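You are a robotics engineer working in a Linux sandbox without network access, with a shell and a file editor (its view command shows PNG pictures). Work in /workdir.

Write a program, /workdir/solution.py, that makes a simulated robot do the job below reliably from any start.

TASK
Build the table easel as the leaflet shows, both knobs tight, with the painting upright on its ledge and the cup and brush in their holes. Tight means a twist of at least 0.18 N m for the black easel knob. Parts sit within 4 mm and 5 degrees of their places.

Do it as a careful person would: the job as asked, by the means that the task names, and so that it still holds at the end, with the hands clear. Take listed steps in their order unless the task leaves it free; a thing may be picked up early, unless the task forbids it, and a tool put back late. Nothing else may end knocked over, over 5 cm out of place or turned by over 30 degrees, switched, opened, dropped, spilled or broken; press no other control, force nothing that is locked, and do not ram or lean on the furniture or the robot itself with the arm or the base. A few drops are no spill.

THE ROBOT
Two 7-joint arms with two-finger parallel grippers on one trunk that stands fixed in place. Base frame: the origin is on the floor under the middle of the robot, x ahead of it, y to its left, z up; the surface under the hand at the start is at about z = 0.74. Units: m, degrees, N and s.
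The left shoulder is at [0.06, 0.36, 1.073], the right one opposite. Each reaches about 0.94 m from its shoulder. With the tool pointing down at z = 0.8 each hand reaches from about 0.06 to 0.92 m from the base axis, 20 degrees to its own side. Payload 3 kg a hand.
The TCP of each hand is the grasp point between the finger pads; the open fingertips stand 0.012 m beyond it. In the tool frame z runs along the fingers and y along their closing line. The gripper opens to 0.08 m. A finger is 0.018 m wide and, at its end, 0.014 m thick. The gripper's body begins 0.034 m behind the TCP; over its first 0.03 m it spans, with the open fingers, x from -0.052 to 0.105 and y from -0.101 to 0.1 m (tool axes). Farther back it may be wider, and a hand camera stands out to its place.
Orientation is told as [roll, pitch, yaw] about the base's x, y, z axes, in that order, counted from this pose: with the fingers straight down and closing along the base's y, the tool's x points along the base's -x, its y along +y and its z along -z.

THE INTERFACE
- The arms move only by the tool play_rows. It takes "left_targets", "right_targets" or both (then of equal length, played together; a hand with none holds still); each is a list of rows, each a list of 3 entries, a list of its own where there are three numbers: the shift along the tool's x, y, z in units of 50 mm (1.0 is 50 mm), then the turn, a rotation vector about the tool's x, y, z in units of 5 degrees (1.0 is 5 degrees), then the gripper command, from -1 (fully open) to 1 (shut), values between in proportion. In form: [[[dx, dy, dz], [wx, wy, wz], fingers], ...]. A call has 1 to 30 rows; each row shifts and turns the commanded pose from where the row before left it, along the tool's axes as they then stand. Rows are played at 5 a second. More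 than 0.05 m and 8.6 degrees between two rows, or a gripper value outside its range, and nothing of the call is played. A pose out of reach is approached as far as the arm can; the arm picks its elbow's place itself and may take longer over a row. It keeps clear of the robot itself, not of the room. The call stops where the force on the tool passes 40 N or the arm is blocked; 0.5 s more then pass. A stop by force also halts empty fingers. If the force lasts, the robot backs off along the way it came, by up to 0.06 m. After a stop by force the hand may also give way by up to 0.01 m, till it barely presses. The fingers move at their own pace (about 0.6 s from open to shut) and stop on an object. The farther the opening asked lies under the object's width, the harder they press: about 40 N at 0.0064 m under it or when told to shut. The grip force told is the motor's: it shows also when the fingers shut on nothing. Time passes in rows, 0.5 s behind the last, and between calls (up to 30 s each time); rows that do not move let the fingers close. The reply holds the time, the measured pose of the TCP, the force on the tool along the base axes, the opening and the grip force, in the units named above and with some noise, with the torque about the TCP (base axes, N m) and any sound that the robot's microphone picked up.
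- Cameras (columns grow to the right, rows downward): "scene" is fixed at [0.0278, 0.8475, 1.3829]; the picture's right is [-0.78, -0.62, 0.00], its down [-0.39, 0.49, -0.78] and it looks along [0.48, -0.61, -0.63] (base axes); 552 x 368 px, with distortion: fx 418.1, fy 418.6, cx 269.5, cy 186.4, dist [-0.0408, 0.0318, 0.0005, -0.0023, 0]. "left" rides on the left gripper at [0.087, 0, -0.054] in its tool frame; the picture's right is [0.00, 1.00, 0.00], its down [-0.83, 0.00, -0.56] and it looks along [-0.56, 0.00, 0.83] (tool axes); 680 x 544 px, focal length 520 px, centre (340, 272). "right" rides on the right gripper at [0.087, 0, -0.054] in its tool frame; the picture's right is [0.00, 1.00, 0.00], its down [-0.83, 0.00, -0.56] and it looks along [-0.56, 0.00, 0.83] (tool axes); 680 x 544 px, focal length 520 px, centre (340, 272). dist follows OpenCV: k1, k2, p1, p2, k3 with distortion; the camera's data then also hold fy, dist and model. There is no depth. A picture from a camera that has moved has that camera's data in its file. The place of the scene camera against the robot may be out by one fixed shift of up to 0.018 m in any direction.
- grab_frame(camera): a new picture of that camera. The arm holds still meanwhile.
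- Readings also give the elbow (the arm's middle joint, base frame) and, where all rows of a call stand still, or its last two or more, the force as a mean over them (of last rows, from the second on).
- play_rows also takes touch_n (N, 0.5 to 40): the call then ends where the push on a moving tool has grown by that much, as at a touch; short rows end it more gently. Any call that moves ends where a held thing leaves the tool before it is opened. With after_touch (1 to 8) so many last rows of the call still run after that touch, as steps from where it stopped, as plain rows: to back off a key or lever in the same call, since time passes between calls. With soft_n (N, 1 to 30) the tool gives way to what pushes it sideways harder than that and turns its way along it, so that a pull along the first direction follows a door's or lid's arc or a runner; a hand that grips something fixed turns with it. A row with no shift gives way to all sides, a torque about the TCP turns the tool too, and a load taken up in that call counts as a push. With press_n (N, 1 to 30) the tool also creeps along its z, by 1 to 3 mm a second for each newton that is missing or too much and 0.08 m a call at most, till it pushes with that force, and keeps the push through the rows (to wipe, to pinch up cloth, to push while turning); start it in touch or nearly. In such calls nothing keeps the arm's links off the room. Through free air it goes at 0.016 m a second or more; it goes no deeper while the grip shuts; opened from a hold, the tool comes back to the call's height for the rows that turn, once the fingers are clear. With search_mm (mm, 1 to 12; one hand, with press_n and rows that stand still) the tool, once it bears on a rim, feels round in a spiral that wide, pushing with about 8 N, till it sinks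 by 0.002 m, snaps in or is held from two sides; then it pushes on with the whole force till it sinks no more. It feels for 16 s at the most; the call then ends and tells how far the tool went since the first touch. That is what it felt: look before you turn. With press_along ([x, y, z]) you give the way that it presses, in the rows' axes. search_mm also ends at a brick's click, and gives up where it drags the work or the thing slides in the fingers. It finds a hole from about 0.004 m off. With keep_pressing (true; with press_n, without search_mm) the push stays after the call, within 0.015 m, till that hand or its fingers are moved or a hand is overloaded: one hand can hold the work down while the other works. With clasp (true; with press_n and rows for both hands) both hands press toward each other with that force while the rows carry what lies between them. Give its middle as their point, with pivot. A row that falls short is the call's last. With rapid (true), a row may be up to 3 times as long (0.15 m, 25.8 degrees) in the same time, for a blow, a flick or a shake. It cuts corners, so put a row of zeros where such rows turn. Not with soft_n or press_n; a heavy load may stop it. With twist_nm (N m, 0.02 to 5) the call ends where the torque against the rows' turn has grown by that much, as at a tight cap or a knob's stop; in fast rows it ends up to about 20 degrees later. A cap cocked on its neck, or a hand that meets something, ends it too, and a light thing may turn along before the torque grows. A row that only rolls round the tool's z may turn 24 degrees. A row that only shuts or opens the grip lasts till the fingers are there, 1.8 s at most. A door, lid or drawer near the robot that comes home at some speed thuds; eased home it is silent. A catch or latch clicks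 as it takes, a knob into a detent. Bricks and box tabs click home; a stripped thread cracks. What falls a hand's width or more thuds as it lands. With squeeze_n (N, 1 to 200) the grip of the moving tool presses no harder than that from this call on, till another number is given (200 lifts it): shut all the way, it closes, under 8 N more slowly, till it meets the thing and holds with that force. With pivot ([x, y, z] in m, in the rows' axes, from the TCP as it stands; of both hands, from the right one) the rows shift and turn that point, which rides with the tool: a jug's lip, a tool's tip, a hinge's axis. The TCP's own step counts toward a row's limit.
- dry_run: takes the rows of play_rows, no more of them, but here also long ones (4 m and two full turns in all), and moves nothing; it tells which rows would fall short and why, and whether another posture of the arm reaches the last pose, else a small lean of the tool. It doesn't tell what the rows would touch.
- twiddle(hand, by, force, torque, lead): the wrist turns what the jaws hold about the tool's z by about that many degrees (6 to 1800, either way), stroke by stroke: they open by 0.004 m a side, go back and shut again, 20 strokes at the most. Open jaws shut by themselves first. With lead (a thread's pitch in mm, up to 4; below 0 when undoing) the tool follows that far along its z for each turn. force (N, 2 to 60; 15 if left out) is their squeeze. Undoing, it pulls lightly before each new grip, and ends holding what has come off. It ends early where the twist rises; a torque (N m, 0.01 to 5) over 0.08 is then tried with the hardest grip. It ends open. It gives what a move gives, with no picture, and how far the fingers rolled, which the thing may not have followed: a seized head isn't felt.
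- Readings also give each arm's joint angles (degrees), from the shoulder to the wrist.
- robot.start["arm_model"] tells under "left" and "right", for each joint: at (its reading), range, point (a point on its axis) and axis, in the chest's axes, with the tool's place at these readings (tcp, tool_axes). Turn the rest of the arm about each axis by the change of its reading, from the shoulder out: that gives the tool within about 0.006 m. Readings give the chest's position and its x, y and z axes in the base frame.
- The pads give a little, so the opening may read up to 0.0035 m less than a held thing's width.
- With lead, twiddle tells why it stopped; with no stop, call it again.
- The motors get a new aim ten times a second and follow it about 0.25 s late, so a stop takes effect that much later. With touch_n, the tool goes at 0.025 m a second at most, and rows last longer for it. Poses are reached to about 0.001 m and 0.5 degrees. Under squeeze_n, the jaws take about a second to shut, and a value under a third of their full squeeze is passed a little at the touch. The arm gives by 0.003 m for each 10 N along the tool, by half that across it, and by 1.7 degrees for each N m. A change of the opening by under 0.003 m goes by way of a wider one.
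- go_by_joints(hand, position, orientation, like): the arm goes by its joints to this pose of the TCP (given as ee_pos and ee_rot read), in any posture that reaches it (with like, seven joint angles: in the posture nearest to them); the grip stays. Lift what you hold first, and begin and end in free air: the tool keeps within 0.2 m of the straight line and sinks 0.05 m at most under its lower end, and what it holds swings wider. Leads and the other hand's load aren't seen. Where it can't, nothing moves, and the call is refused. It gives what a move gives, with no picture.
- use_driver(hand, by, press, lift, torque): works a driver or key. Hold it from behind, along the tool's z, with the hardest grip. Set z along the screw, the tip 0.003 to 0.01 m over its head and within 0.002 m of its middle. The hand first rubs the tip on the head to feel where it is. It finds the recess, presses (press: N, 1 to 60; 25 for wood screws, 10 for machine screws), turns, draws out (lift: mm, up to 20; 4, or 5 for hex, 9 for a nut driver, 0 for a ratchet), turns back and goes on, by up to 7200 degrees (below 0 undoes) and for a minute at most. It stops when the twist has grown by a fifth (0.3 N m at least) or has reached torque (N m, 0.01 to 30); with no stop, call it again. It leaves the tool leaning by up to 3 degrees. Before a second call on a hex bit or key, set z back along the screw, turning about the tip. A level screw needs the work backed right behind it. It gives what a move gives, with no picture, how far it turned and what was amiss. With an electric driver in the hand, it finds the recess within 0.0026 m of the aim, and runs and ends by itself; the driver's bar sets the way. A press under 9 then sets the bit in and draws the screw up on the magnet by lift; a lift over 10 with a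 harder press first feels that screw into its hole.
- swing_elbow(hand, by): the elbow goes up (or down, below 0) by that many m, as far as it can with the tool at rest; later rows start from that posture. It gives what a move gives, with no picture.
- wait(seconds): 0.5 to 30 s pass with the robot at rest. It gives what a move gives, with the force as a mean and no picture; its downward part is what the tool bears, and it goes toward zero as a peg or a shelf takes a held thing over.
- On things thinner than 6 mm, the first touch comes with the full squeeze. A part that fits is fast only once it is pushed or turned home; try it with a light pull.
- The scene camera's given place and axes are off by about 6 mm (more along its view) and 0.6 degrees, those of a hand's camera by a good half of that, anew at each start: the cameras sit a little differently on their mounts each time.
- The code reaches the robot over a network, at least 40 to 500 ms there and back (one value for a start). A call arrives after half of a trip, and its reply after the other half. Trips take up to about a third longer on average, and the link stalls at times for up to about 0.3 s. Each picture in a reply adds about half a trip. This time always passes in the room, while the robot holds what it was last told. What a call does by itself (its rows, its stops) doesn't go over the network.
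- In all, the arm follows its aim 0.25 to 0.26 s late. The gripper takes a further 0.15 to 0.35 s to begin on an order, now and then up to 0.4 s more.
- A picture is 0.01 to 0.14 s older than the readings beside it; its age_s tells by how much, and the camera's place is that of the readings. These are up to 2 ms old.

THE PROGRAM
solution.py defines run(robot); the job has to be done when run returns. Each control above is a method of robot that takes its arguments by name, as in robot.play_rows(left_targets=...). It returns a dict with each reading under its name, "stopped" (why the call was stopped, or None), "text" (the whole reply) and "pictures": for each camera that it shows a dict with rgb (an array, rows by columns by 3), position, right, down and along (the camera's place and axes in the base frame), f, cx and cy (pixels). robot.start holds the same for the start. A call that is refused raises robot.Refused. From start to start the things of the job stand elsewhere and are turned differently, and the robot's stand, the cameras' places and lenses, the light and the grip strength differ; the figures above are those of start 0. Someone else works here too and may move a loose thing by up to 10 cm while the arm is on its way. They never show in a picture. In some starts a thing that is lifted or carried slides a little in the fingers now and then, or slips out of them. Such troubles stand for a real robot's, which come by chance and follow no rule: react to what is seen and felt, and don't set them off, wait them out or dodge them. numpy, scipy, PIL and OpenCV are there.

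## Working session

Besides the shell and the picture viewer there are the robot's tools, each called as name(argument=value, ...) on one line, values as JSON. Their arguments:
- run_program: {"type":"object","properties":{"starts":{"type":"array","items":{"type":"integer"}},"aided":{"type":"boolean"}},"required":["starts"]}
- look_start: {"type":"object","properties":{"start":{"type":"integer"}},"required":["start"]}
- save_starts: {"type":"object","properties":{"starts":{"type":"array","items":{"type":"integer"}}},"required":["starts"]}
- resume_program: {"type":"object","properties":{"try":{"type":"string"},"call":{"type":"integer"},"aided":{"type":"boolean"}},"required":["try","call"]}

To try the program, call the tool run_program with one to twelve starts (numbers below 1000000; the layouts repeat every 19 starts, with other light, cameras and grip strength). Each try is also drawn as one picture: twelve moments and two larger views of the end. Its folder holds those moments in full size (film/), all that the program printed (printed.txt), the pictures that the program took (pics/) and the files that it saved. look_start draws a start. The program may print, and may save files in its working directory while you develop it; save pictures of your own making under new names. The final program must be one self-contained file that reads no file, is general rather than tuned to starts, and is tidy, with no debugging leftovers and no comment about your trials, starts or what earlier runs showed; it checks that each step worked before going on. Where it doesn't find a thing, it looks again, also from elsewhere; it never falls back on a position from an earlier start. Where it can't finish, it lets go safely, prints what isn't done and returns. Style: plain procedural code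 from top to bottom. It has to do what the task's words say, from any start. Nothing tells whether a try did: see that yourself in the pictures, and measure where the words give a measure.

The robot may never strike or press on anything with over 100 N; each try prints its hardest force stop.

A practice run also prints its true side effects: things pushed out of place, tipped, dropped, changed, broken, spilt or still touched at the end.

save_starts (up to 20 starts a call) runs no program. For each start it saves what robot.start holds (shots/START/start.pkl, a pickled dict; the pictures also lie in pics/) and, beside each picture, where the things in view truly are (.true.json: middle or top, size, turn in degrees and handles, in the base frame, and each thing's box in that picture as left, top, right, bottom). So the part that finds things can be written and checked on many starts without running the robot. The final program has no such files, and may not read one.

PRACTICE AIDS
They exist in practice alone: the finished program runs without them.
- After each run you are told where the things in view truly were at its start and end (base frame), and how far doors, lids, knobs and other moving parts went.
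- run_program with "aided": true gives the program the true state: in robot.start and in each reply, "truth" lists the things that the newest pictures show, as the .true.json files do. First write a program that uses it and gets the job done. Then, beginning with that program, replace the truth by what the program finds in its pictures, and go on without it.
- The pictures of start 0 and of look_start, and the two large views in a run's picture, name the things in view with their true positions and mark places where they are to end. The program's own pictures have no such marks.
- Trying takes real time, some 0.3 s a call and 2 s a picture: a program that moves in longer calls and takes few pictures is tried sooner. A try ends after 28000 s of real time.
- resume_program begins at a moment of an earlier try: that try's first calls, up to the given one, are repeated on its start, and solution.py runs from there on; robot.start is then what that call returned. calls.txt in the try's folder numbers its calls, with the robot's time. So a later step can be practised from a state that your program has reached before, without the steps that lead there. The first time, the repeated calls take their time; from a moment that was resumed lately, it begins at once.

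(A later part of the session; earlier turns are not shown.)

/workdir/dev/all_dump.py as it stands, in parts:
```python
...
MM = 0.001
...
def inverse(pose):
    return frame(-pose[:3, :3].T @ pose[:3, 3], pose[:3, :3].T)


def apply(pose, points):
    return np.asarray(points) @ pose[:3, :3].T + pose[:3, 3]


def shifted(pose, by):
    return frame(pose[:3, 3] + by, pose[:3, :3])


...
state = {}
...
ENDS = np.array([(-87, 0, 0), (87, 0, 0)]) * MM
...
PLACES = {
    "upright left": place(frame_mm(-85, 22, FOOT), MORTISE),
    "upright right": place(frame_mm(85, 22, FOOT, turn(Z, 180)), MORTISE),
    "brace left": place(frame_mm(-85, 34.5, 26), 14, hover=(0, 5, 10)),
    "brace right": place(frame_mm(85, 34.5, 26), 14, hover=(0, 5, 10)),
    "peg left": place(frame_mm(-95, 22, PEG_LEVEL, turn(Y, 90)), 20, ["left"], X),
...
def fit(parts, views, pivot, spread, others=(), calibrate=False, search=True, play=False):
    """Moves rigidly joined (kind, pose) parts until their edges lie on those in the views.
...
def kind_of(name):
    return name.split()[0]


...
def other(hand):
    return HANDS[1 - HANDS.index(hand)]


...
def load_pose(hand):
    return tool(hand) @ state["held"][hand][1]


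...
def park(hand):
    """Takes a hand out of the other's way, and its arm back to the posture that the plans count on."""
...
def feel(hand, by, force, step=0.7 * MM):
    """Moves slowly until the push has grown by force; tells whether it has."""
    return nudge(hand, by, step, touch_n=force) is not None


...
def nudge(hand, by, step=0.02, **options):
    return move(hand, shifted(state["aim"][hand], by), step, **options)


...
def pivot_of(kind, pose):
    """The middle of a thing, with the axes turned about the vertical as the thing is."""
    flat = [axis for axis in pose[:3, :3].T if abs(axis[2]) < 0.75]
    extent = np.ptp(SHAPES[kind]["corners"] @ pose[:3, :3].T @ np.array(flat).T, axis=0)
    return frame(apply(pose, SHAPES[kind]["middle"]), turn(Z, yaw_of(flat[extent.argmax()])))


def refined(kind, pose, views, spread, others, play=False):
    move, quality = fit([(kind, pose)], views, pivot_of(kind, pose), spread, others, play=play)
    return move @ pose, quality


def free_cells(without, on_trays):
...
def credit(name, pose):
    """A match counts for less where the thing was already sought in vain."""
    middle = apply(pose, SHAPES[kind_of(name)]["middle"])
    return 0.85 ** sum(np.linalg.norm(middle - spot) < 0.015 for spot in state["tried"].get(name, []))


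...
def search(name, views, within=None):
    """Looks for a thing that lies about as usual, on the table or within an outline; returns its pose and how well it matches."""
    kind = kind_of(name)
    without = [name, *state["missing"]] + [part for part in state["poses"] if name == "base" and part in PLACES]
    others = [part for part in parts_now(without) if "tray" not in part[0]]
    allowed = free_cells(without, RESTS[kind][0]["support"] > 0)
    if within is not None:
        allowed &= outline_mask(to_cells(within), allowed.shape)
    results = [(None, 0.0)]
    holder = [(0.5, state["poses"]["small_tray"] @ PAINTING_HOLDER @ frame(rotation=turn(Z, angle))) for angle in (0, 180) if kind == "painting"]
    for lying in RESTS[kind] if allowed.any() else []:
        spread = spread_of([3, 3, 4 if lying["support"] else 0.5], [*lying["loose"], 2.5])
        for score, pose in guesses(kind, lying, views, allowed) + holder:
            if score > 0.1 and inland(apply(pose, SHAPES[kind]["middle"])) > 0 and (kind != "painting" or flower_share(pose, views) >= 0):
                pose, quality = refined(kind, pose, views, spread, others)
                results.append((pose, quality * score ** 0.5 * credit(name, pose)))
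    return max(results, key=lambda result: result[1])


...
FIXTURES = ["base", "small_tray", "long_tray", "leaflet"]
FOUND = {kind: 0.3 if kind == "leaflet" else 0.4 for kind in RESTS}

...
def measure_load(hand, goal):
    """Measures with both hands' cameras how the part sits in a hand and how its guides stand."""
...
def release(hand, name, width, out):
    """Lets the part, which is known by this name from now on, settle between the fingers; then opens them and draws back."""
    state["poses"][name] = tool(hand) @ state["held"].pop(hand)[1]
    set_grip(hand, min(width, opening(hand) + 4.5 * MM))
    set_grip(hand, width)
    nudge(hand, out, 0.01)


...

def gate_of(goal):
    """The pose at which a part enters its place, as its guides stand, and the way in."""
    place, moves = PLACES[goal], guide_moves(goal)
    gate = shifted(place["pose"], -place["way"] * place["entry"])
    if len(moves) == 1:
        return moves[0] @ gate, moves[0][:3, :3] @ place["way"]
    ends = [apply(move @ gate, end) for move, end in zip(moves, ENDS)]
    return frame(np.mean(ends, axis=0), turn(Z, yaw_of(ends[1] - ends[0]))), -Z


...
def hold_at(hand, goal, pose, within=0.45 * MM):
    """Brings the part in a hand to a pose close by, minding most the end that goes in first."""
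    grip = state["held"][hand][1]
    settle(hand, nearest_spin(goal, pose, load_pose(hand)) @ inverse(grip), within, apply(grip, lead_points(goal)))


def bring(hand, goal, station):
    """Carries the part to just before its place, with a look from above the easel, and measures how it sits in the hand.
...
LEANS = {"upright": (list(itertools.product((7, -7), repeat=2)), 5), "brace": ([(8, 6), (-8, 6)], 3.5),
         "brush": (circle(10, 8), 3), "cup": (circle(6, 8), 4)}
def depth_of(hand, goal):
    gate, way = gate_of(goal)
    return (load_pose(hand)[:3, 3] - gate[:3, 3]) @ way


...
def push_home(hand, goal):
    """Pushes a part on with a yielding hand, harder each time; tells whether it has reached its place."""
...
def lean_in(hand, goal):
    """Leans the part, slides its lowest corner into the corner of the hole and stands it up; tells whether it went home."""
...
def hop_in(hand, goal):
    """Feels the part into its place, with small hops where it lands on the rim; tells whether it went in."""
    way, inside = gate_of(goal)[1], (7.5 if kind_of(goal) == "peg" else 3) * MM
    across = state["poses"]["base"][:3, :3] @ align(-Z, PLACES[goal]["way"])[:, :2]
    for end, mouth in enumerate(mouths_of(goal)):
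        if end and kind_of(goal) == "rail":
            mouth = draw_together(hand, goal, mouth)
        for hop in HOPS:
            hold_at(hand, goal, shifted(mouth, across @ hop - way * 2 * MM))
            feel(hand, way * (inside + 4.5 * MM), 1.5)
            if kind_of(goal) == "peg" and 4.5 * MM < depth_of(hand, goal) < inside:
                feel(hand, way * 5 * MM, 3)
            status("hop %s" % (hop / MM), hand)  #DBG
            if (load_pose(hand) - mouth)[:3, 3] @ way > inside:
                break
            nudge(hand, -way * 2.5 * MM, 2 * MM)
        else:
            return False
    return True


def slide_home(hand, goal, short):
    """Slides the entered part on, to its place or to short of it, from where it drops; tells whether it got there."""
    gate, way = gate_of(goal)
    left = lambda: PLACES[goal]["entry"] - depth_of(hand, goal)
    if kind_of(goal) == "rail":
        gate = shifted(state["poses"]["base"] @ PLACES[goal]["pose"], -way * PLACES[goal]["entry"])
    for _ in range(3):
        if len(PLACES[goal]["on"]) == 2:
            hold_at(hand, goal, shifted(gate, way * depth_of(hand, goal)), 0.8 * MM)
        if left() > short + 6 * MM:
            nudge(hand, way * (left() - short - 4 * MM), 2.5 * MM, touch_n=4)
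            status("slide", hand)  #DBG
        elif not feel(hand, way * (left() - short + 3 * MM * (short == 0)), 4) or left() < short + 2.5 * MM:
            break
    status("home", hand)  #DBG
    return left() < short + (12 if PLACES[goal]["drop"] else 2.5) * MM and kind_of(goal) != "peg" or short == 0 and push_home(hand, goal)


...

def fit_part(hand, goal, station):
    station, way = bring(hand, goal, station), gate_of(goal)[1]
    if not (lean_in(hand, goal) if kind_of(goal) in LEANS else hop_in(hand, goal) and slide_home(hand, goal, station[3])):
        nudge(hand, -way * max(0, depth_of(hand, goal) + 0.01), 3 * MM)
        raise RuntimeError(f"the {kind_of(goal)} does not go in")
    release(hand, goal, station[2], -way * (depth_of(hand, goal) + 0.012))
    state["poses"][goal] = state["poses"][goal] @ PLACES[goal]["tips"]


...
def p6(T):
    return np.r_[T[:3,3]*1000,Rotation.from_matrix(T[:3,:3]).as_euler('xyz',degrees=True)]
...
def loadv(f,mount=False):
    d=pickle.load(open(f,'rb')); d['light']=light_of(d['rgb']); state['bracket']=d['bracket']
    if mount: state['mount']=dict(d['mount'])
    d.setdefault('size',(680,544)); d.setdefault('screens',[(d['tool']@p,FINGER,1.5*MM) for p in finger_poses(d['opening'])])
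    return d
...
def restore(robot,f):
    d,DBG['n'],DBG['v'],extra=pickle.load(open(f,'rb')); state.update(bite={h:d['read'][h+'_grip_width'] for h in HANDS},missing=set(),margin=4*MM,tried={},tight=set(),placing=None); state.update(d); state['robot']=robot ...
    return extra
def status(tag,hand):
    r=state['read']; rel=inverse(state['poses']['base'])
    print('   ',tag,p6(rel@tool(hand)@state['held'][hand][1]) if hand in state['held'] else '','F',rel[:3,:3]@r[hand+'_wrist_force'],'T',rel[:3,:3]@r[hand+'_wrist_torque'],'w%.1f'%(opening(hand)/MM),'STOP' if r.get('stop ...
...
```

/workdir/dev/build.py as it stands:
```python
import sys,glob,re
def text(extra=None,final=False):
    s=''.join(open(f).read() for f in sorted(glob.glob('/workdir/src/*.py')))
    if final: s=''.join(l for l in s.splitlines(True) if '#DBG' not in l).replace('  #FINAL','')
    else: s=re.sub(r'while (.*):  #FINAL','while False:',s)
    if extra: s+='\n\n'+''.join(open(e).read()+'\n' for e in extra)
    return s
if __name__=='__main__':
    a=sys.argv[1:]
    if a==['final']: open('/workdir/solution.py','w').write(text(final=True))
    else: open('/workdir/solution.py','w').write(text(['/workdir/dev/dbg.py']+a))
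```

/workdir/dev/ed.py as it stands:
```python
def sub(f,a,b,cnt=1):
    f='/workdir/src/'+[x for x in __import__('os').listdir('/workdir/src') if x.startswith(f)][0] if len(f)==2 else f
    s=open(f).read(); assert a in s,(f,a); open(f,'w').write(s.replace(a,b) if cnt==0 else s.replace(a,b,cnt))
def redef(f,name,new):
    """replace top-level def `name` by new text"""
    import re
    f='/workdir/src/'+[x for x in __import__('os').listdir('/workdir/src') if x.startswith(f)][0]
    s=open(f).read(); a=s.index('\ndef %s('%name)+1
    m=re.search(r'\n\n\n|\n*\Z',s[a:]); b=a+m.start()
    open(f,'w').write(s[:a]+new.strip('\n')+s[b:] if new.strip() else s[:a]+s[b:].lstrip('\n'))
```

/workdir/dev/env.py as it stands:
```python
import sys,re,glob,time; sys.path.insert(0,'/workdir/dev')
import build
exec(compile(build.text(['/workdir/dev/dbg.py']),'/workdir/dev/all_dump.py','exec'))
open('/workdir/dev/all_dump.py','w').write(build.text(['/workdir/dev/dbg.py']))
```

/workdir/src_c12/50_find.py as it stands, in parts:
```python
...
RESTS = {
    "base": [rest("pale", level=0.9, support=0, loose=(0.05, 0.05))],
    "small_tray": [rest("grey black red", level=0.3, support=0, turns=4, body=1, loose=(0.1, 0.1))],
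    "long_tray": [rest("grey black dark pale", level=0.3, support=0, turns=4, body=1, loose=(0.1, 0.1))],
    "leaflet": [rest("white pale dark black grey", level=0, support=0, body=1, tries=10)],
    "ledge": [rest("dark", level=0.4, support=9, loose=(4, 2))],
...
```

```bash
cd /workdir; export OMP_NUM_THREADS=1 OPENBLAS_NUM_THREADS=1; cp -r src src_c13; cat > dev/e1.py <<'E'
from ed import *
redef('50','refined','''def refined(kind, pose, views, spread, others, play=False):
    """Fits a thing, and with the base all that stands on it, to some views; returns its pose and how well it matches."""
    riders = [(kind_of(name), pose @ inverse(state["poses"]["base"]) @ at) for name, at in state["poses"].items() if kind == "base" and name in PLACES]
    move, quality = fit([(kind, pose)] + riders, views, pivot_of(kind, pose), spread, others, play=play)
    return move @ pose, quality''')
sub('50','''                results.append((pose, quality * score ** 0.5 * credit(name, pose)))''','''                print("      ", name, "%.2f %.2f" % (score, quality), p6(pose)) if kind == "base" else 0  #DBG
                results.append((pose, quality * score ** (0.25 if kind == "base" else 0.5) * credit(name, pose)))''')
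E
cd dev; python3 e1.py; grep -H "find base" ../runs/0*/dev.txt ../runs/0*/printed.txt | cut -c1-200 | head -40; cat > t_b.py <<'E'
from env import *
import sys
for R,c,sets in (('050_start84',1290,([175,176,177],range(178,186),[186,187,188])),('050_start94',591,([102,103,104],))):
  R='/workdir/runs/%s/'%R
  restore(None,R+'c%04d.pkl'%c)
  for ids in sets:
    views=[loadv(R+'v%03d.pkl'%i) for i in ids]
    pose,v=search('base',views); print(list(ids),'%.2f'%v,p6(pose))
E
python3 t_b.py
```

```text
../runs/041_start3/dev.txt:    find base 0.87 [565.2  267.99 739.73  -0.02   0.02 -83.92] [([0.567, 0.268, 0.753], -84.0, 0)]
../runs/044_start34/dev.txt:    find base 0.36 [ 561.02  153.63  739.85   -0.01    0.01 -104.03] [([0.562, 0.154, 0.753], -104.0, 0)]
../runs/044_start34/dev.txt:    find base 0.40 [ 560.69  154.26  739.74   -0.01    0.01 -103.94] [([0.562, 0.154, 0.753], -104.0, 0)]
../runs/044_start37/dev.txt:    find base 0.59 [579.88 294.4  740.21  -0.01   0.01 156.83] [([0.579, 0.294, 0.753], 157.0, 0)]
../runs/045_start44/dev.txt:    find base 0.36 [496.48 131.06 740.44   0.01   0.   -87.66] [([0.495, 0.131, 0.753], -87.0, 0)]
../runs/045_start44/dev.txt:    find base 0.44 [496.39 130.27 740.2   -0.02   0.03 -87.45] [([0.495, 0.131, 0.753], -87.0, 0)]
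../runs/045_start44/dev.txt:    find base 0.38 [496.65 130.8  740.33   0.02  -0.01 -87.5 ] [([0.495, 0.131, 0.753], -87.0, 0)]
../runs/045_start44/dev.txt:    find base 0.45 [496.67 130.25 739.86  -0.01   0.02 -87.59] [([0.495, 0.131, 0.753], -87.0, 0)]
../runs/045_start44/dev.txt:    find base 0.35 [496.85 131.24 740.27   0.03   0.   -87.53] [([0.495, 0.131, 0.753], -87.0, 0)]
../runs/045_start44/dev.txt:    find base 0.45 [496.64 130.04 740.18  -0.01   0.01 -87.51] [([0.495, 0.131, 0.753], -87.0, 0)]
../runs/046_start56/dev.txt:    find base 0.63 [556.3  232.67 739.91  -0.03  -0.01 129.13] [([0.557, 0.232, 0.753], 129.0, 0)] [73, 74, 75]
../runs/050_start84/dev.txt:    find base 0.33 [509.6  203.13 739.95  -0.01   0.02   0.63] [([0.509, 0.202, 0.753], 1.0, 0)] [175, 176, 177]
../runs/050_start84/dev.txt:    find base 0.39 [509.77 202.95 740.18   0.01   0.01   0.76] [([0.509, 0.202, 0.753], 1.0, 0)] [178, 179, 180, 181, 182, 183, 184, 185]
../runs/050_start84/dev.txt:    find base 0.31 [509.59 203.26 740.02  -0.01   0.02   0.67] [([0.509, 0.202, 0.753], 1.0, 0)] [186, 187, 188]
../runs/050_start84/dev.txt:    find base 0.39 [509.86 203.   740.57  -0.     0.     0.71] [([0.509, 0.202, 0.753], 1.0, 0)] [189, 190, 191, 192, 193, 194, 195, 196]
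../runs/050_start84/dev.txt:    find base 0.33 [509.6  203.18 740.04   0.01   0.02   0.7 ] [([0.509, 0.202, 0.753], 1.0, 0)] [197, 198, 199]
../runs/050_start84/dev.txt:    find base 0.39 [509.8  203.05 740.58  -0.01  -0.01   0.69] [([0.509, 0.202, 0.753], 1.0, 0)] [200, 201, 202, 203, 204, 205, 206, 207]
../runs/050_start84/dev.txt:    find base 0.33 [509.79 203.02 740.17  -0.02   0.01   0.7 ] [([0.509, 0.202, 0.753], 1.0, 0)] [208, 209, 210]
../runs/050_start84/dev.txt:    find base 0.41 [509.77 203.24 740.43  -0.    -0.01   0.73] [([0.509, 0.202, 0.753], 1.0, 0)] [211, 212, 213, 214, 215, 216, 217, 218]
../runs/050_start94/dev.txt:    find base 0.40 [589.98 264.25 740.     0.    -0.02 161.45] [([0.589, 0.265, 0.753], 161.0, 0)] [102, 103, 104]
../runs/050_start94/dev.txt:    find base 0.35 [589.85 264.17 740.09   0.01  -0.01 161.45] [([0.589, 0.265, 0.753], 161.0, 0)] [115, 116, 117]
../runs/050_start94/dev.txt:    find base 0.40 [589.68 264.41 740.18  -0.01   0.01 161.47] [([0.589, 0.265, 0.753], 161.0, 0)] [118, 119, 120, 121, 122, 123, 124, 125]
../runs/050_start94/dev.txt:    find base 0.30 [589.88 264.41 740.16   0.01  -0.01 161.45] [([0.589, 0.265, 0.753], 161.0, 0)] [127, 128, 129]
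../runs/050_start94/dev.txt:    find base 0.34 [589.72 264.44 740.24  -0.01   0.01 161.48] [([0.589, 0.265, 0.753], 161.0, 0)] [130, 131, 132, 133, 134, 135, 136, 137]
../runs/050_start94/dev.txt:    find base 0.30 [589.59 264.34 740.13   0.01  -0.   161.43] [([0.589, 0.265, 0.753], 161.0, 0)] [138, 139, 140]
../runs/050_start94/dev.txt:    find base 0.35 [589.82 264.54 740.05  -0.02  -0.   161.54] [([0.589, 0.265, 0.753], 161.0, 0)] [141, 142, 143, 144, 145, 146, 147, 148]
../runs/050_start94/dev.txt:    find base 0.30 [589.83 264.23 739.85   0.02  -0.01 161.41] [([0.589, 0.265, 0.753], 161.0, 0)] [149, 150, 151]
../runs/050_start94/dev.txt:    find base 0.36 [589.64 264.35 740.32  -0.01   0.01 161.43] [([0.589, 0.265, 0.753], 161.0, 0)] [152, 153, 154, 155, 156, 157, 158, 159]
../runs/050_start94/dev.txt:    find base 0.30 [589.84 264.36 739.99   0.01  -0.01 161.45] [([0.589, 0.265, 0.753], 161.0, 0)] [160, 161, 162]
../runs/050_start94/dev.txt:    find base 0.37 [589.74 264.56 739.9   -0.01   0.01 161.43] [([0.589, 0.265, 0.753], 161.0, 0)] [163, 164, 165, 166, 167, 168, 169, 170]
../runs/050_start94/dev.txt:    find base 0.30 [589.81 264.18 740.13   0.01  -0.01 161.44] [([0.589, 0.265, 0.753], 161.0, 0)] [171, 172, 173]
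../runs/050_start94/dev.txt:    find base 0.36 [589.77 264.37 740.08  -0.01   0.02 161.47] [([0.589, 0.265, 0.753], 161.0, 0)] [174, 175, 176, 177, 178, 179, 180, 181]
../runs/050_start94/dev.txt:    find base 0.29 [589.92 264.23 740.     0.01  -0.01 161.43] [([0.589, 0.265, 0.753], 161.0, 0)] [182, 183, 184]
../runs/050_start94/dev.txt:    find base 0.38 [590.03 264.32 740.32  -0.     0.01 161.49] [([0.589, 0.265, 0.753], 161.0, 0)] [185, 186, 187, 188, 189, 190, 191, 192]
../runs/050_start94/dev.txt:    find base 0.30 [589.97 264.23 740.13   0.02  -0.   161.45] [([0.589, 0.265, 0.753], 161.0, 0)] [193, 194, 195]
../runs/050_start94/dev.txt:    find base 0.37 [589.55 264.42 740.15  -0.     0.01 161.44] [([0.589, 0.265, 0.753], 161.0, 0)] [196, 197, 198, 199, 200, 201, 202, 203]
../runs/050_start94/dev.txt:    find base 0.29 [589.95 264.17 740.34   0.01   0.   161.47] [([0.589, 0.265, 0.753], 161.0, 0)] [204, 205, 206]
../runs/050_start94/dev.txt:    find base 0.37 [589.77 264.46 740.18  -0.     0.   161.39] [([0.589, 0.265, 0.753], 161.0, 0)] [207, 208, 209, 210, 211, 212, 213, 214]
       base 0.33 0.71 [509.65 202.66 739.66   0.06  -0.01   0.96]
       base 0.33 0.28 [ 509.66  202.04  739.14   -0.06   -0.03 -179.23]
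[175, 176, 177] 0.54 [509.65 202.66 739.66   0.06  -0.01   0.96]
       base 0.39 0.75 [509.77 202.93 740.44  -0.1    0.     0.74]
       base 0.39 0.33 [ 509.75  198.73  739.58    0.06    0.01 -178.95]
[178, 179, 180, 181, 182, 183, 184, 185] 0.59 [509.77 202.93 740.44  -0.1    0.     0.74]
       base 0.33 0.71 [509.66 202.76 740.05   0.06  -0.01   0.94]
       base 0.33 0.29 [ 509.45  202.74  739.26   -0.02    0.01 -179.31]
[186, 187, 188] 0.54 [509.66 202.76 740.05   0.06  -0.01   0.94]
       base 0.52 0.27 [590.   264.13 740.18  -0.01   0.   161.48]
       base 0.52 0.20 [590.06 264.14 740.09  -0.     0.01 -18.53]
[102, 103, 104] 0.23 [590.   264.13 740.18  -0.01   0.   161.48]
```

```bash
cd /workdir; export OMP_NUM_THREADS=1 OPENBLAS_NUM_THREADS=1; cp src_c13/50_find.py src/; cat > dev/e1.py <<'E'
from ed import *
sub('70','''FOUND = {kind: 0.3 if kind == "leaflet" else 0.4 for kind in RESTS}''','''FOUND = {kind: {"leaflet": 0.3, "base": 0.25}.get(kind, 0.4) for kind in RESTS}''')
sub('80','''            feel(hand, way * (inside + 4.5 * MM), 1.5)
''','''            stopped = feel(hand, way * (inside + 4.5 * MM), 1.5)
''')
sub('80','''            if (load_pose(hand) - mouth)[:3, 3] @ way > inside:
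                break
''','''            if (load_pose(hand) - mouth)[:3, 3] @ way > inside:
                if stopped and spans(goal):
                    return False
                break
''')
sub('80','''    """Feels the part into its place, with small hops where it lands on the rim; tells whether it went in."""''',
'''    """Feels the part into its place, with small hops where it lands on the rim; tells whether it went in.
    A long part that meets the rim too far down has tipped in the fingers."""''')
sub('80','''        if len(PLACES[goal]["on"]) == 2:
''','''        if spans(goal):
''')
sub('80','''    return left() < short + (12 if PLACES[goal]["drop"] else 2.5) * MM and kind_of(goal) != "peg" or short == 0 and push_home(hand, goal)
''','''    if left() < short + (12 if PLACES[goal]["drop"] else 2.5) * MM and kind_of(goal) != "peg":
        return True
    return short == 0 and (left() < 8 * MM or not spans(goal)) and push_home(hand, goal)
''')
sub('80','''def gate_of(goal):''','''def spans(goal):
    return len(PLACES[goal]["on"]) == 2


def gate_of(goal):''')
redef('80','fit_part','''def take_out(hand, goal):
    """Draws a part that did not go in back; one that spans both uprights is measured and set level first, lest it lifts them."""
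    if spans(goal) and depth_of(hand, goal) > 0:
        measure_load(hand, goal)
        park(other(hand))
        gate, way = gate_of(goal)
        hold_at(hand, goal, shifted(gate, way * min((apply(load_pose(hand), ENDS) - gate[:3, 3]) @ way)), 0.8 * MM)
        status("levelled", hand)  #DBG
    nudge(hand, -gate_of(goal)[1] * max(0, depth_of(hand, goal) + 0.01), 3 * MM)


def fit_part(hand, goal, station):
    kind, station, (gate, way) = kind_of(goal), bring(hand, goal, station), gate_of(goal)
    if not (lean_in(hand, goal) if kind in LEANS else hop_in(hand, goal) and slide_home(hand, goal, station[3])):
        take_out(hand, goal)
        raise RuntimeError(f"the {kind} does not go in")
    if kind == "brush":
        hold_at(hand, goal, shifted(gate, way * (depth_of(hand, goal) - 0.5 * MM)))
        status("centred", hand)  #DBG
    release(hand, goal, station[2], -way * (depth_of(hand, goal) + (0.035 if kind == "brush" else 0.012)))
    state["poses"][goal] = state["poses"][goal] @ PLACES[goal]["tips"]''')
E
cd dev; python3 e1.py; cd ..; grep -h -A14 "load brush" runs/049_start*/dev.txt runs/050_start*/dev.txt | grep -E "load brush|pushed|TRUE brush|seat|ERR" | cut -c1-170; cat src/15_hand.py
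```

```text
    load brush 0.83 [-0.26  0.44  0.59 -0.12 -0.35  0.03] 151 128 125 148
    ERR brush placed [-0.2  0.8 -0.6] [0.5 0.2 0. ]
    pushed 5 [-92.96 -63.06   5.68  -0.3   -0.24  45.23] F [-0.79  0.41  1.3 ] T [ 0.16  0.1  -0.03] w7.9 
    TRUE brush placed [ 0.9  -0.37 -0.  ] yaw -15.0 tilt 0 base err [-1.1  -1.24 -0.2 ]
    seat 1.1 mm 0.4 deg 0.67 0.69 [-2.19 -0.46 -0.96 -0.38 -0.11 -0.  ]
    load brush 0.92 [-1.08  0.7   0.04 -0.01 -0.26  0.  ] 154 119 113 139
    ERR brush placed [-0.8 -0.1 -0.9] [ 0.4 -1.5 -0. ]
    pushed 5 [-96.29 -63.37   5.01   0.17   0.26  89.98] F [1.26 0.7  4.9 ] T [ 0.06 -0.1   0.01] w7.9 
    TRUE brush placed [-1.02 -2.88 -0.  ] yaw 75.0 tilt 3 base err [ 0.77 -0.46 -0.59]
    seat 4.3 mm 2.5 deg 0.78 0.78 [ 1.5   1.73 -1.48 -0.49 -2.44  0.01]
    load brush 0.75 [ 0.26 -0.58  0.35 -0.27  0.44 -0.  ] 109 0 0 140
    ERR brush placed [-0.1 -1.7 -1.1] [ 0.5  0.1 -0. ]
    pushed 5 [ -94.25  -64.91    5.03    0.14   -0.22 -104.94] F [-1.02 -0.47 -0.5 ] T [-0.02  0.13  0.02] w7.9 
    TRUE brush placed [ 0.75 -0.75 -0.  ] yaw -39.0 tilt 0 base err [ 2.71  1.75 -0.29]
    seat 3.0 mm 0.7 deg 0.77 0.78 [ 0.22  2.3  -2.37  0.2  -0.72 -0.  ]
    load brush 0.82 [ 0.24  0.91  0.74  0.4  -0.15  0.  ] 146 153 136 143
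    ERR brush placed [-1.3 -0.2 -0.1] [-0.1 -1.9  0. ]
    pushed 5 [ -97.86  -64.18    5.25   -0.09   -0.05 -119.14] F [1.   0.01 6.2 ] T [ 0.04 -0.03 -0.01] w8.0 
    TRUE brush placed [ 0.24  0.02 -0.  ] yaw -55.0 tilt 0 base err [ 0.4  -1.22  0.42]
    seat 1.4 mm 0.2 deg 0.82 0.82 [ 0.36 -0.22 -1.02 -0.1  -0.19  0.  ]
    load brush 0.88 [ 1.27 -1.08  0.   -0.2   0.44 -0.  ] 145 3 131 139
    ERR brush placed [ 0.4 -1.1 -0.4] [ 1.   0.2 -0. ]
    pushed 5 [-93.68 -62.38   5.53   0.09  -0.03  59.12] F [-1.99 -0.52  3.9 ] T [ 0.01  0.23 -0.01] w8.1 
    TRUE brush placed [ 1.55 -0.38  0.  ] yaw 45.0 tilt 0 base err [ 0.85 -0.41  0.44]
    seat 1.5 mm 1.1 deg 0.72 0.74 [-0.81 -1.37 -0.8  -0.86 -0.76  0.  ]
    load brush 0.88 [-1.25 -0.04  2.74  0.27 20.41  0.27] 181 191 152 131
    ERR brush placed [-0.1  0.7  1. ] [-0.3  0.5  0. ]
    pushed 5 [ -93.3   -59.67   25.82    0.09    0.15 -119.64] F [0.7  0.03 3.9 ] T [ 0.05 -0.05  0.01] w8.5 
    pushed 5 [ -91.54  -61.48   25.84    0.09    0.25 -119.44] F [0.32 0.27 4.8 ] T [ 0.05 -0.05  0.02] w8.5 
    pushed 5 [ -97.04  -59.16   25.71    0.23    0.15 -119.28] F [ 0.43 -0.74  4.  ] T [ 0.05 -0.08 -0.04] w8.5 
    load brush 0.87 [-1.   -0.24 -1.59 -0.   -5.6  -0.07] 187 190 190 38
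    ERR brush placed [-0.4 -0.6 -1.3] [-0.4  0.6  0. ]
    pushed 5 [ -93.49  -57.57    4.75    0.05    0.15 -120.08] F [-0.95 -0.41  3.8 ] T [ 0.08 -0.04 -0.03] w8.5 
    TRUE brush placed [ 1.58  3.92 -0.  ] yaw -147.0 tilt 4 base err [-0.6   0.79  0.58]
    seat 4.4 mm 3.9 deg 0.71 0.72 [ 1.74 -1.14 -1.92  0.39 -3.87 -0.01]
    load brush 0.86 [ 0.88  1.32  1.32 -0.38  0.03  0.27] 193 194 196 93
    ERR brush placed [ 0.6  0.8 -2. ] [ 1.7  2.  -0. ]
    pushed 5 [ -95.37  -64.28    6.36    0.53    0.02 -179.71] F [ 0.29  1.33 -0.1 ] T [ 0.06 -0.04  0.03] w8.9 
    TRUE brush placed [-0.92  0.16 -0.  ] yaw 133.0 tilt 0 base err [ 2.62  2.18 -0.62]
    seat 2.7 mm 0.7 deg 0.75 0.75 [ 0.26  1.71 -1.18  0.34  0.58  0.  ]
    load brush 0.85 [ 0.4   0.09 -0.07  0.03 -0.35 -0.01] 151 128 124 148
    ERR brush placed [-0.6 -1.2 -0.7] [ 0.8 -0.5  0. ]
    pushed 5 [ -93.41  -62.78   15.34    0.25    0.47 -135.24] F [-1.7  -0.18  1.7 ] T [0.08 0.14 0.01] w8.0 
    pushed 5 [ -93.8   -62.48    4.74    0.25    0.47 -135.14] F [-1.59  0.92  2.4 ] T [ 0.05  0.13 -0.01] w7.9 
    TRUE brush placed [-0.09  0.65 -0.  ] yaw -1.0 tilt 0 base err [ 3.59  0.36 -0.13]
    seat 2.6 mm 1.4 deg 0.72 0.69 [-0.95  1.9  -0.64  1.38  0.22  0.  ]
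    load brush 0.84 [ 1.25  0.58  0.79 -0.19 -0.18 -0.  ] 102 113 0 145
    ERR brush placed [-1.1 -0.3 -0.5] [-0.4 -0.3 -0. ]
    pushed 5 [-95.42 -65.34   5.12   0.15   0.63  59.74] F [-1.4   0.32  4.2 ] T [ 0.    0.15 -0.01] w8.0 
    TRUE brush placed [ 0.9  -0.37 -0.  ] yaw 44.0 tilt 0 base err [-0.31 -0.45 -0.3 ]
    seat 1.6 mm 0.3 deg 0.74 0.75 [-0.83 -0.44 -1.34 -0.27 -0.18  0.  ]
    load brush 0.83 [-0.05  0.31  0.31 -0.24 -0.12 -0.  ] 143 1 131 147
    ERR brush placed [-1.2 -0.2 -1.9] [-0.5  0.9  0. ]
    pushed 5 [-94.3  -62.64   4.61  -0.02  -0.03  59.47] F [-0.87 -1.58  4.9 ] T [-0.09  0.16  0.03] w7.8 
    TRUE brush placed [-5.89 -1.03  0.  ] yaw 45.0 tilt 4 base err [ 0.32  0.7  -0.37]
    seat 5.8 mm 3.6 deg 0.82 0.80 [-0.52 -0.16 -1.58 -2.84 -2.26  0.05]
    load brush placed astray 0.84 [ 2.8   0.35 -0.32  0.16 -1.01  0.  ] 147 49 45 144
    ERR brush placed [-0.8  0.2 -0.8] [-0.1  0.7  0. ]
    pushed 5 [ -96.7   -63.46    4.92   -0.17   -0.4  -134.69] F [-0.38 -0.24  4.3 ] T [-0.03  0.05  0.  ] w7.9 
    TRUE brush placed [ 3.42 -4.23  0.  ] yaw -1.0 tilt 5 base err [-0.44  1.14 -0.05]
    seat 5.8 mm 5.7 deg 0.63 0.76 [ 1.48 -2.58 -0.87 -5.65  0.2  -0.03]
    load brush placed astray 0.25 [-0.16 -0.61 -0.2  -0.22  0.31 -0.39] 34
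    ERR brush placed [ 0.3 -1.2 -1.7] [-1.2  0.   0. ]
    pushed 5 [-97.64 -60.64   4.9   -0.01   0.11 -59.81] F [0.57 0.45 6.3 ] T [ 0.09  0.04 -0.03] w8.3 
    TRUE brush placed [-4.33  4.12  0.  ] yaw 75.0 tilt 5 base err [ 0.13  1.5  -0.11]
    seat 4.9 mm 3.8 deg 0.79 0.80 [ 0.29  0.77 -1.51  0.37 -3.81 -0.01]
    load brush 0.78 [-0.34  1.59  0.19  0.56 -0.6  -0.12] 152 131 139 150
    ERR brush placed [-0.8 -0.4 -0.6] [-0.2 -0.7  0. ]
    pushed 5 [-93.43 -62.28   5.01  -0.2    0.13  75.34] F [-0.09 -0.89  5.2 ] T [-0.06  0.13  0.03] w8.2 
    TRUE brush placed [-0.04 -0.41 -0.  ] yaw 17.0 tilt 0 base err [ 0.53 -0.15 -0.37]
    seat 1.5 mm 0.7 deg 0.83 0.83 [-0.65 -1.34 -1.29 -0.47  0.45 -0.  ]
    load brush 0.90 [ 0.23  0.04  0.29  0.02 -0.43  0.  ] 153 153 128 144
    ERR brush placed [-0.  -0.5 -1.9] [-0.1 -1.2  0. ]
    pushed 5 [-97.92 -64.39   4.11   0.47   0.27  60.49] F [ 1.22 -1.01  4.9 ] T [-0.08 -0.14  0.01] w7.9 
    TRUE brush placed [-1.19 -4.87 -0.  ] yaw 45.0 tilt 3 base err [-0.89 -1.16  0.05]
    seat 6.5 mm 3.6 deg 0.77 0.77 [-1.71  1.51 -2.13  0.96 -3.52 -0.05]
    load brush placed astray 0.87 [0.36 1.23 1.53 0.8  0.12 0.  ] 143 114 153 144
    ERR brush placed [-1.8 -0.8 -0.4] [-0.7 -1.2  0. ]
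    pushed 5 [-96.88 -62.47   5.08  -0.21   0.22  45.43] F [-0.44 -1.57  5.3 ] T [-0.15  0.    0.03] w8.2 
    TRUE brush placed [-0.76  0.11 -0.  ] yaw -15.0 tilt 0 base err [ 2.01 -0.9   0.01]
    seat 3.3 mm 0.3 deg 0.72 0.72 [ 0.25  0.18 -2.16  0.31 -0.06  0.  ]
    load brush 0.86 [ 0.05 -1.01  0.47 -0.17 -0.18 -0.  ] 111 118 0 146
    ERR brush placed [ 0.9 -0.1 -1. ] [ 1.6 -0.2 -0. ]
    pushed 5 [ -93.79  -64.58    4.39    0.24   -0.66 -104.54] F [-1.31  1.02  4.3 ] T [ 0.01  0.14 -0.01] w8.2 
    load brush 0.89 [ 0.01 -0.68  0.53 -0.29 -0.21 -0.  ] 152 152 132 139
    ERR brush placed [ 0.7 -0.2 -0.7] [0.  0.5 0. ]
    pushed 5 [-94.08 -63.88   5.54   0.18   0.08  90.49] F [ 0.39 -1.28  4.6 ] T [-0.09 -0.04 -0.01] w8.0 
    TRUE brush placed [ 1.01  1.3  -0.  ] yaw 75.0 tilt 0 base err [-2.01 -1.64 -0.07]
    seat 0.8 mm 0.1 deg 0.76 0.74 [-1.94  1.72 -0.61  0.07  0.06  0.  ]
    load brush 0.92 [-0.01 -0.15  0.03 -0.07  0.23 -0.  ] 140 156 136 139
    ERR brush placed [0.1 0.7 0.2] [1.  0.5 0. ]
    pushed 5 [-98.21 -62.02   6.01   0.08   0.15  90.03] F [ 1.48 -1.52  4.6 ] T [-0.05 -0.16 -0.01] w7.9 
    TRUE brush placed [-2.02 -2.79 -0.  ] yaw 75.0 tilt 3 base err [ 1.66  0.9  -0.45]
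    seat 4.1 mm 2.7 deg 0.76 0.78 [ 1.    1.32 -0.51 -0.7  -2.57  0.02]
    load brush 0.85 [ 0.15  1.47  0.66  0.3  -0.13  0.  ] 153 151 136 138
    ERR brush placed [-1.3  0.2 -0.7] [-1.7  0.3  0. ]
    pushed 5 [-96.35 -64.86   4.84   0.06  -0.37 -89.92] F [ 1.5  -0.83  4.  ] T [-0.06 -0.12 -0.  ] w8.2 
    TRUE brush placed [-0.9  -2.16 -0.  ] yaw -30.0 tilt 2 base err [-0.49  0.98  0.28]
    seat 2.8 mm 1.2 deg 0.74 0.73 [ 0.   -0.51 -0.83 -0.15  1.17 -0.  ]
    load brush 0.85 [-0.86  1.47 -0.62 -0.36 -0.33  0.36] 129 152 139 114
    ERR brush placed [-1.4 -0.1  1.5] [-2.5  1.6 -0. ]
    pushed 5 [ -94.81  -59.06    7.3    -0.08    0.16 -104.52] F [ 0.7  -0.72  5.  ] T [-0.03 -0.03  0.01] w8.8 
    pushed 5 [ -94.89  -58.83    7.3     0.06    0.36 -104.56] F [ 0.84 -0.29  4.5 ] T [-0.04 -0.07  0.01] w8.8 
    TRUE brush placed [-1.63  3.79  0.  ] yaw 61.0 tilt 3 base err [-1.49  0.86 -0.66]
    seat 2.5 mm 2.9 deg 0.71 0.72 [ 1.94  0.65 -0.78  0.38 -2.83 -0.01]
    load brush 0.83 [ 0.48 -1.26  0.48 -0.09 -0.29  0.02] 152 134 146 148
    ERR brush placed [ 0.8  0.3 -1. ] [ 2.6  0.1 -0. ]
    pushed 5 [-93.89 -62.67   4.71   0.31  -0.1  -74.62] F [-2.01 -0.61  4.8 ] T [-0.06  0.18  0.  ] w7.9 
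    TRUE brush placed [ 2.07 -3.43 -0.  ] yaw 75.0 tilt 3 base err [ 2.03  0.04 -0.07]
    seat 5.8 mm 3.2 deg 0.74 0.73 [ 0.96 -0.65 -1.55  0.04  3.19  0.  ]
    load brush placed astray 0.84 [ 0.6   0.79 -0.49  1.11 -0.68 -0.  ] 123 119 85 141
    ERR brush placed [-0.2 -0.8 -0.6] [ 1.9 -0.2 -0. ]
    pushed 5 [ -97.3   -62.18    4.97   -0.09   -0.03 -104.93] F [ 2.64 -0.26  5.4 ] T [-0.04 -0.22 -0.01] w8.0 
    TRUE brush placed [-0.11  1.18 -0.  ] yaw 45.0 tilt 0 base err [ 2.59 -0.59 -0.3 ]
    seat 2.5 mm 0.8 deg 0.77 0.76 [ 1.15 -0.15 -1.62  0.69 -0.33 -0.  ]


# ---------------------------------------------------------------- the robot's own shape (tool frame) and reach

DOWN = np.diag([-1.0, 1.0, -1.0])
FINGER = [box(-9, 9, 0, 14, -14, 12), prism([(1, -14), (14, -14), (26, -30), (26, -36), (1, -36)], 0, -10.5, 10.5)]
PALM = [prism([(-20, -34), (20, -34), (31, -75), (31, -105), (-31, -105), (-31, -75)], 1, -102, 102),
        box(-52, -20, -16, 16, -90, -45),
        prism([(28, -98), (80, -60), (99, -50), (112, -72), (95, -90), (28, -114)], 1, -17, 17),
        cylinder(46, -215, -105)]
FINGER_SKIN = np.vstack([skin_of(piece, 5 * MM) for piece in FINGER])
PALM_SKIN = np.vstack([skin_of(piece, 9 * MM) for piece in PALM])
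LINK = [cylinder(65, -40, 400)]
LINK_RADIUS = 0.06
# The forearm bulges toward the robot's middle: how far aside, and how far back from the wrist.
BULGE = np.array([(0.075, 0), (0.06, 0.07), (0.035, 0.14)])
ARM_SPACING = np.r_[0.205, 0.195, [0.18] * 19]
EASY_POSTURE = np.array([0, -10, 0, 110, 0, 70, -45.0])
COMFORT = [(-110, -75, -70, 34, -100, 0, -360), (110, 100, 70, 170, 100, 180, 360)]

state = {}


def finger_poses(width):
    return [frame(rotation=turn(Z, angle)) @ frame((0, width / 2, 0)) for angle in (0, 180)]


def arm_chain(hand, angles):
    """For rows of joint angles: a point on each joint's axis, the axes, and the tool's poses."""
    model = state["arm"][hand]
    rotation, shift = np.tile(np.eye(3), (len(angles), 1, 1)), np.zeros((len(angles), 3))
    points, axes = [], []
    for joint in range(7):
        points.append(rotation @ model["point"][joint] + shift)
        axes.append(rotation @ model["axis"][joint])
        step = Rotation.from_rotvec(axes[-1] * np.radians(angles[:, joint] - model["at"][joint])[:, None]).as_matrix()
        rotation, shift = step @ rotation, np.einsum("nij,nj->ni", step, shift - points[-1]) + points[-1]
    poses = np.tile(np.eye(4), (len(angles), 1, 1))
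    poses[:, :3, :3], poses[:, :3, 3] = rotation, shift
    return np.stack(points, 1), np.stack(axes, 1), poses @ model["tool"]


def wrist_roll(hand, poses):
    """The tool's spin about the vertical, counted within the wrist's range, and the last joint's angle for it."""
    quaternion = Rotation.from_matrix(poses[..., :3, :3] @ DOWN).as_quat()
    spin = np.degrees(2 * np.arctan2(quaternion[..., 2], quaternion[..., 3]))
    bearing = yaw_of((poses[..., :3, 3] - state["arm"][hand]["point"][0]).T)
    side = 1 if hand == "left" else -1
    roll = wrap(side * (spin - bearing) - EASY_POSTURE[6]) + EASY_POSTURE[6]
    return bearing + side * roll, roll


def postures(hand, poses, start=None):
    """The joints' angles for tool poses, and how many degrees they have to spare (below zero: out of reach).

    Given start angles, the poses are a path, which the arm follows with the least motion of its joints.
    """
    low, high = state["arm"][hand]["range"].T
    angles = np.tile(EASY_POSTURE if start is None else start, (len(poses), 1))
    if start is None:
        angles[:, 6] = wrist_roll(hand, poses)[1]
    for round_number in range(24):
        aims = poses if start is None else poses[np.arange(len(poses)) * min(round_number + 1, 21) // 21]
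        points, axes, tools = arm_chain(hand, angles)
        twist = Rotation.from_matrix(aims[:, :3, :3] @ tools[:, :3, :3].transpose(0, 2, 1)).as_rotvec()
        miss = np.hstack([aims[:, :3, 3] - tools[:, :3, 3], 0.3 * twist])
        rates = np.concatenate([np.cross(axes, tools[:, None, :3, 3] - points), 0.3 * axes], axis=2)
        pull = np.radians(EASY_POSTURE - angles) * (1, 1, 1, 1, 1, 1, 0) * (0.3 if round_number < 16 and start is None else 0)
        wanted = miss - np.einsum("njk,nj->nk", rates, pull)
        normal = rates.transpose(0, 2, 1) @ rates + 4e-4 * np.eye(6)
        change = pull + (rates @ np.linalg.solve(normal, wanted[..., None]))[..., 0]
        angles = angles + np.degrees(change / np.maximum(1, np.abs(change).max(1, keepdims=True) / 0.35))
    spare = np.minimum(angles - np.maximum(low, COMFORT[0]), np.minimum(high, COMFORT[1]) - angles).min(1)
    return angles, np.where(np.linalg.norm(miss, axis=1) < MM, spare, -90)


def spine_points(hand, angles):
    """For rows of joint angles: points along the arm from its shoulder to the TCP, and points in the forearm's bulge."""
    points, axes, poses = arm_chain(hand, angles)
    knots = [points[:, 0], points[:, 3], points[:, 4], poses[:, :3, 3] - 0.21 * poses[:, :3, 2], poses[:, :3, 3]]
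    runs = [a + share * (b - a) for a, b, count in zip(knots, knots[1:], (5, 9, 2, 4)) for share in np.arange(count) / count]
    ways = np.stack([axes[:, 5], axes[:, 4]], 1) * (-1 if hand == "left" else 1) * [[1], [-1]]
    return np.stack(runs + knots[-1:], 1), points[:, 4:5] + BULGE @ ways


def parked(hand):
    return frame((0.34, 0.68 if hand == "left" else -0.68, 1.2), DOWN)
```

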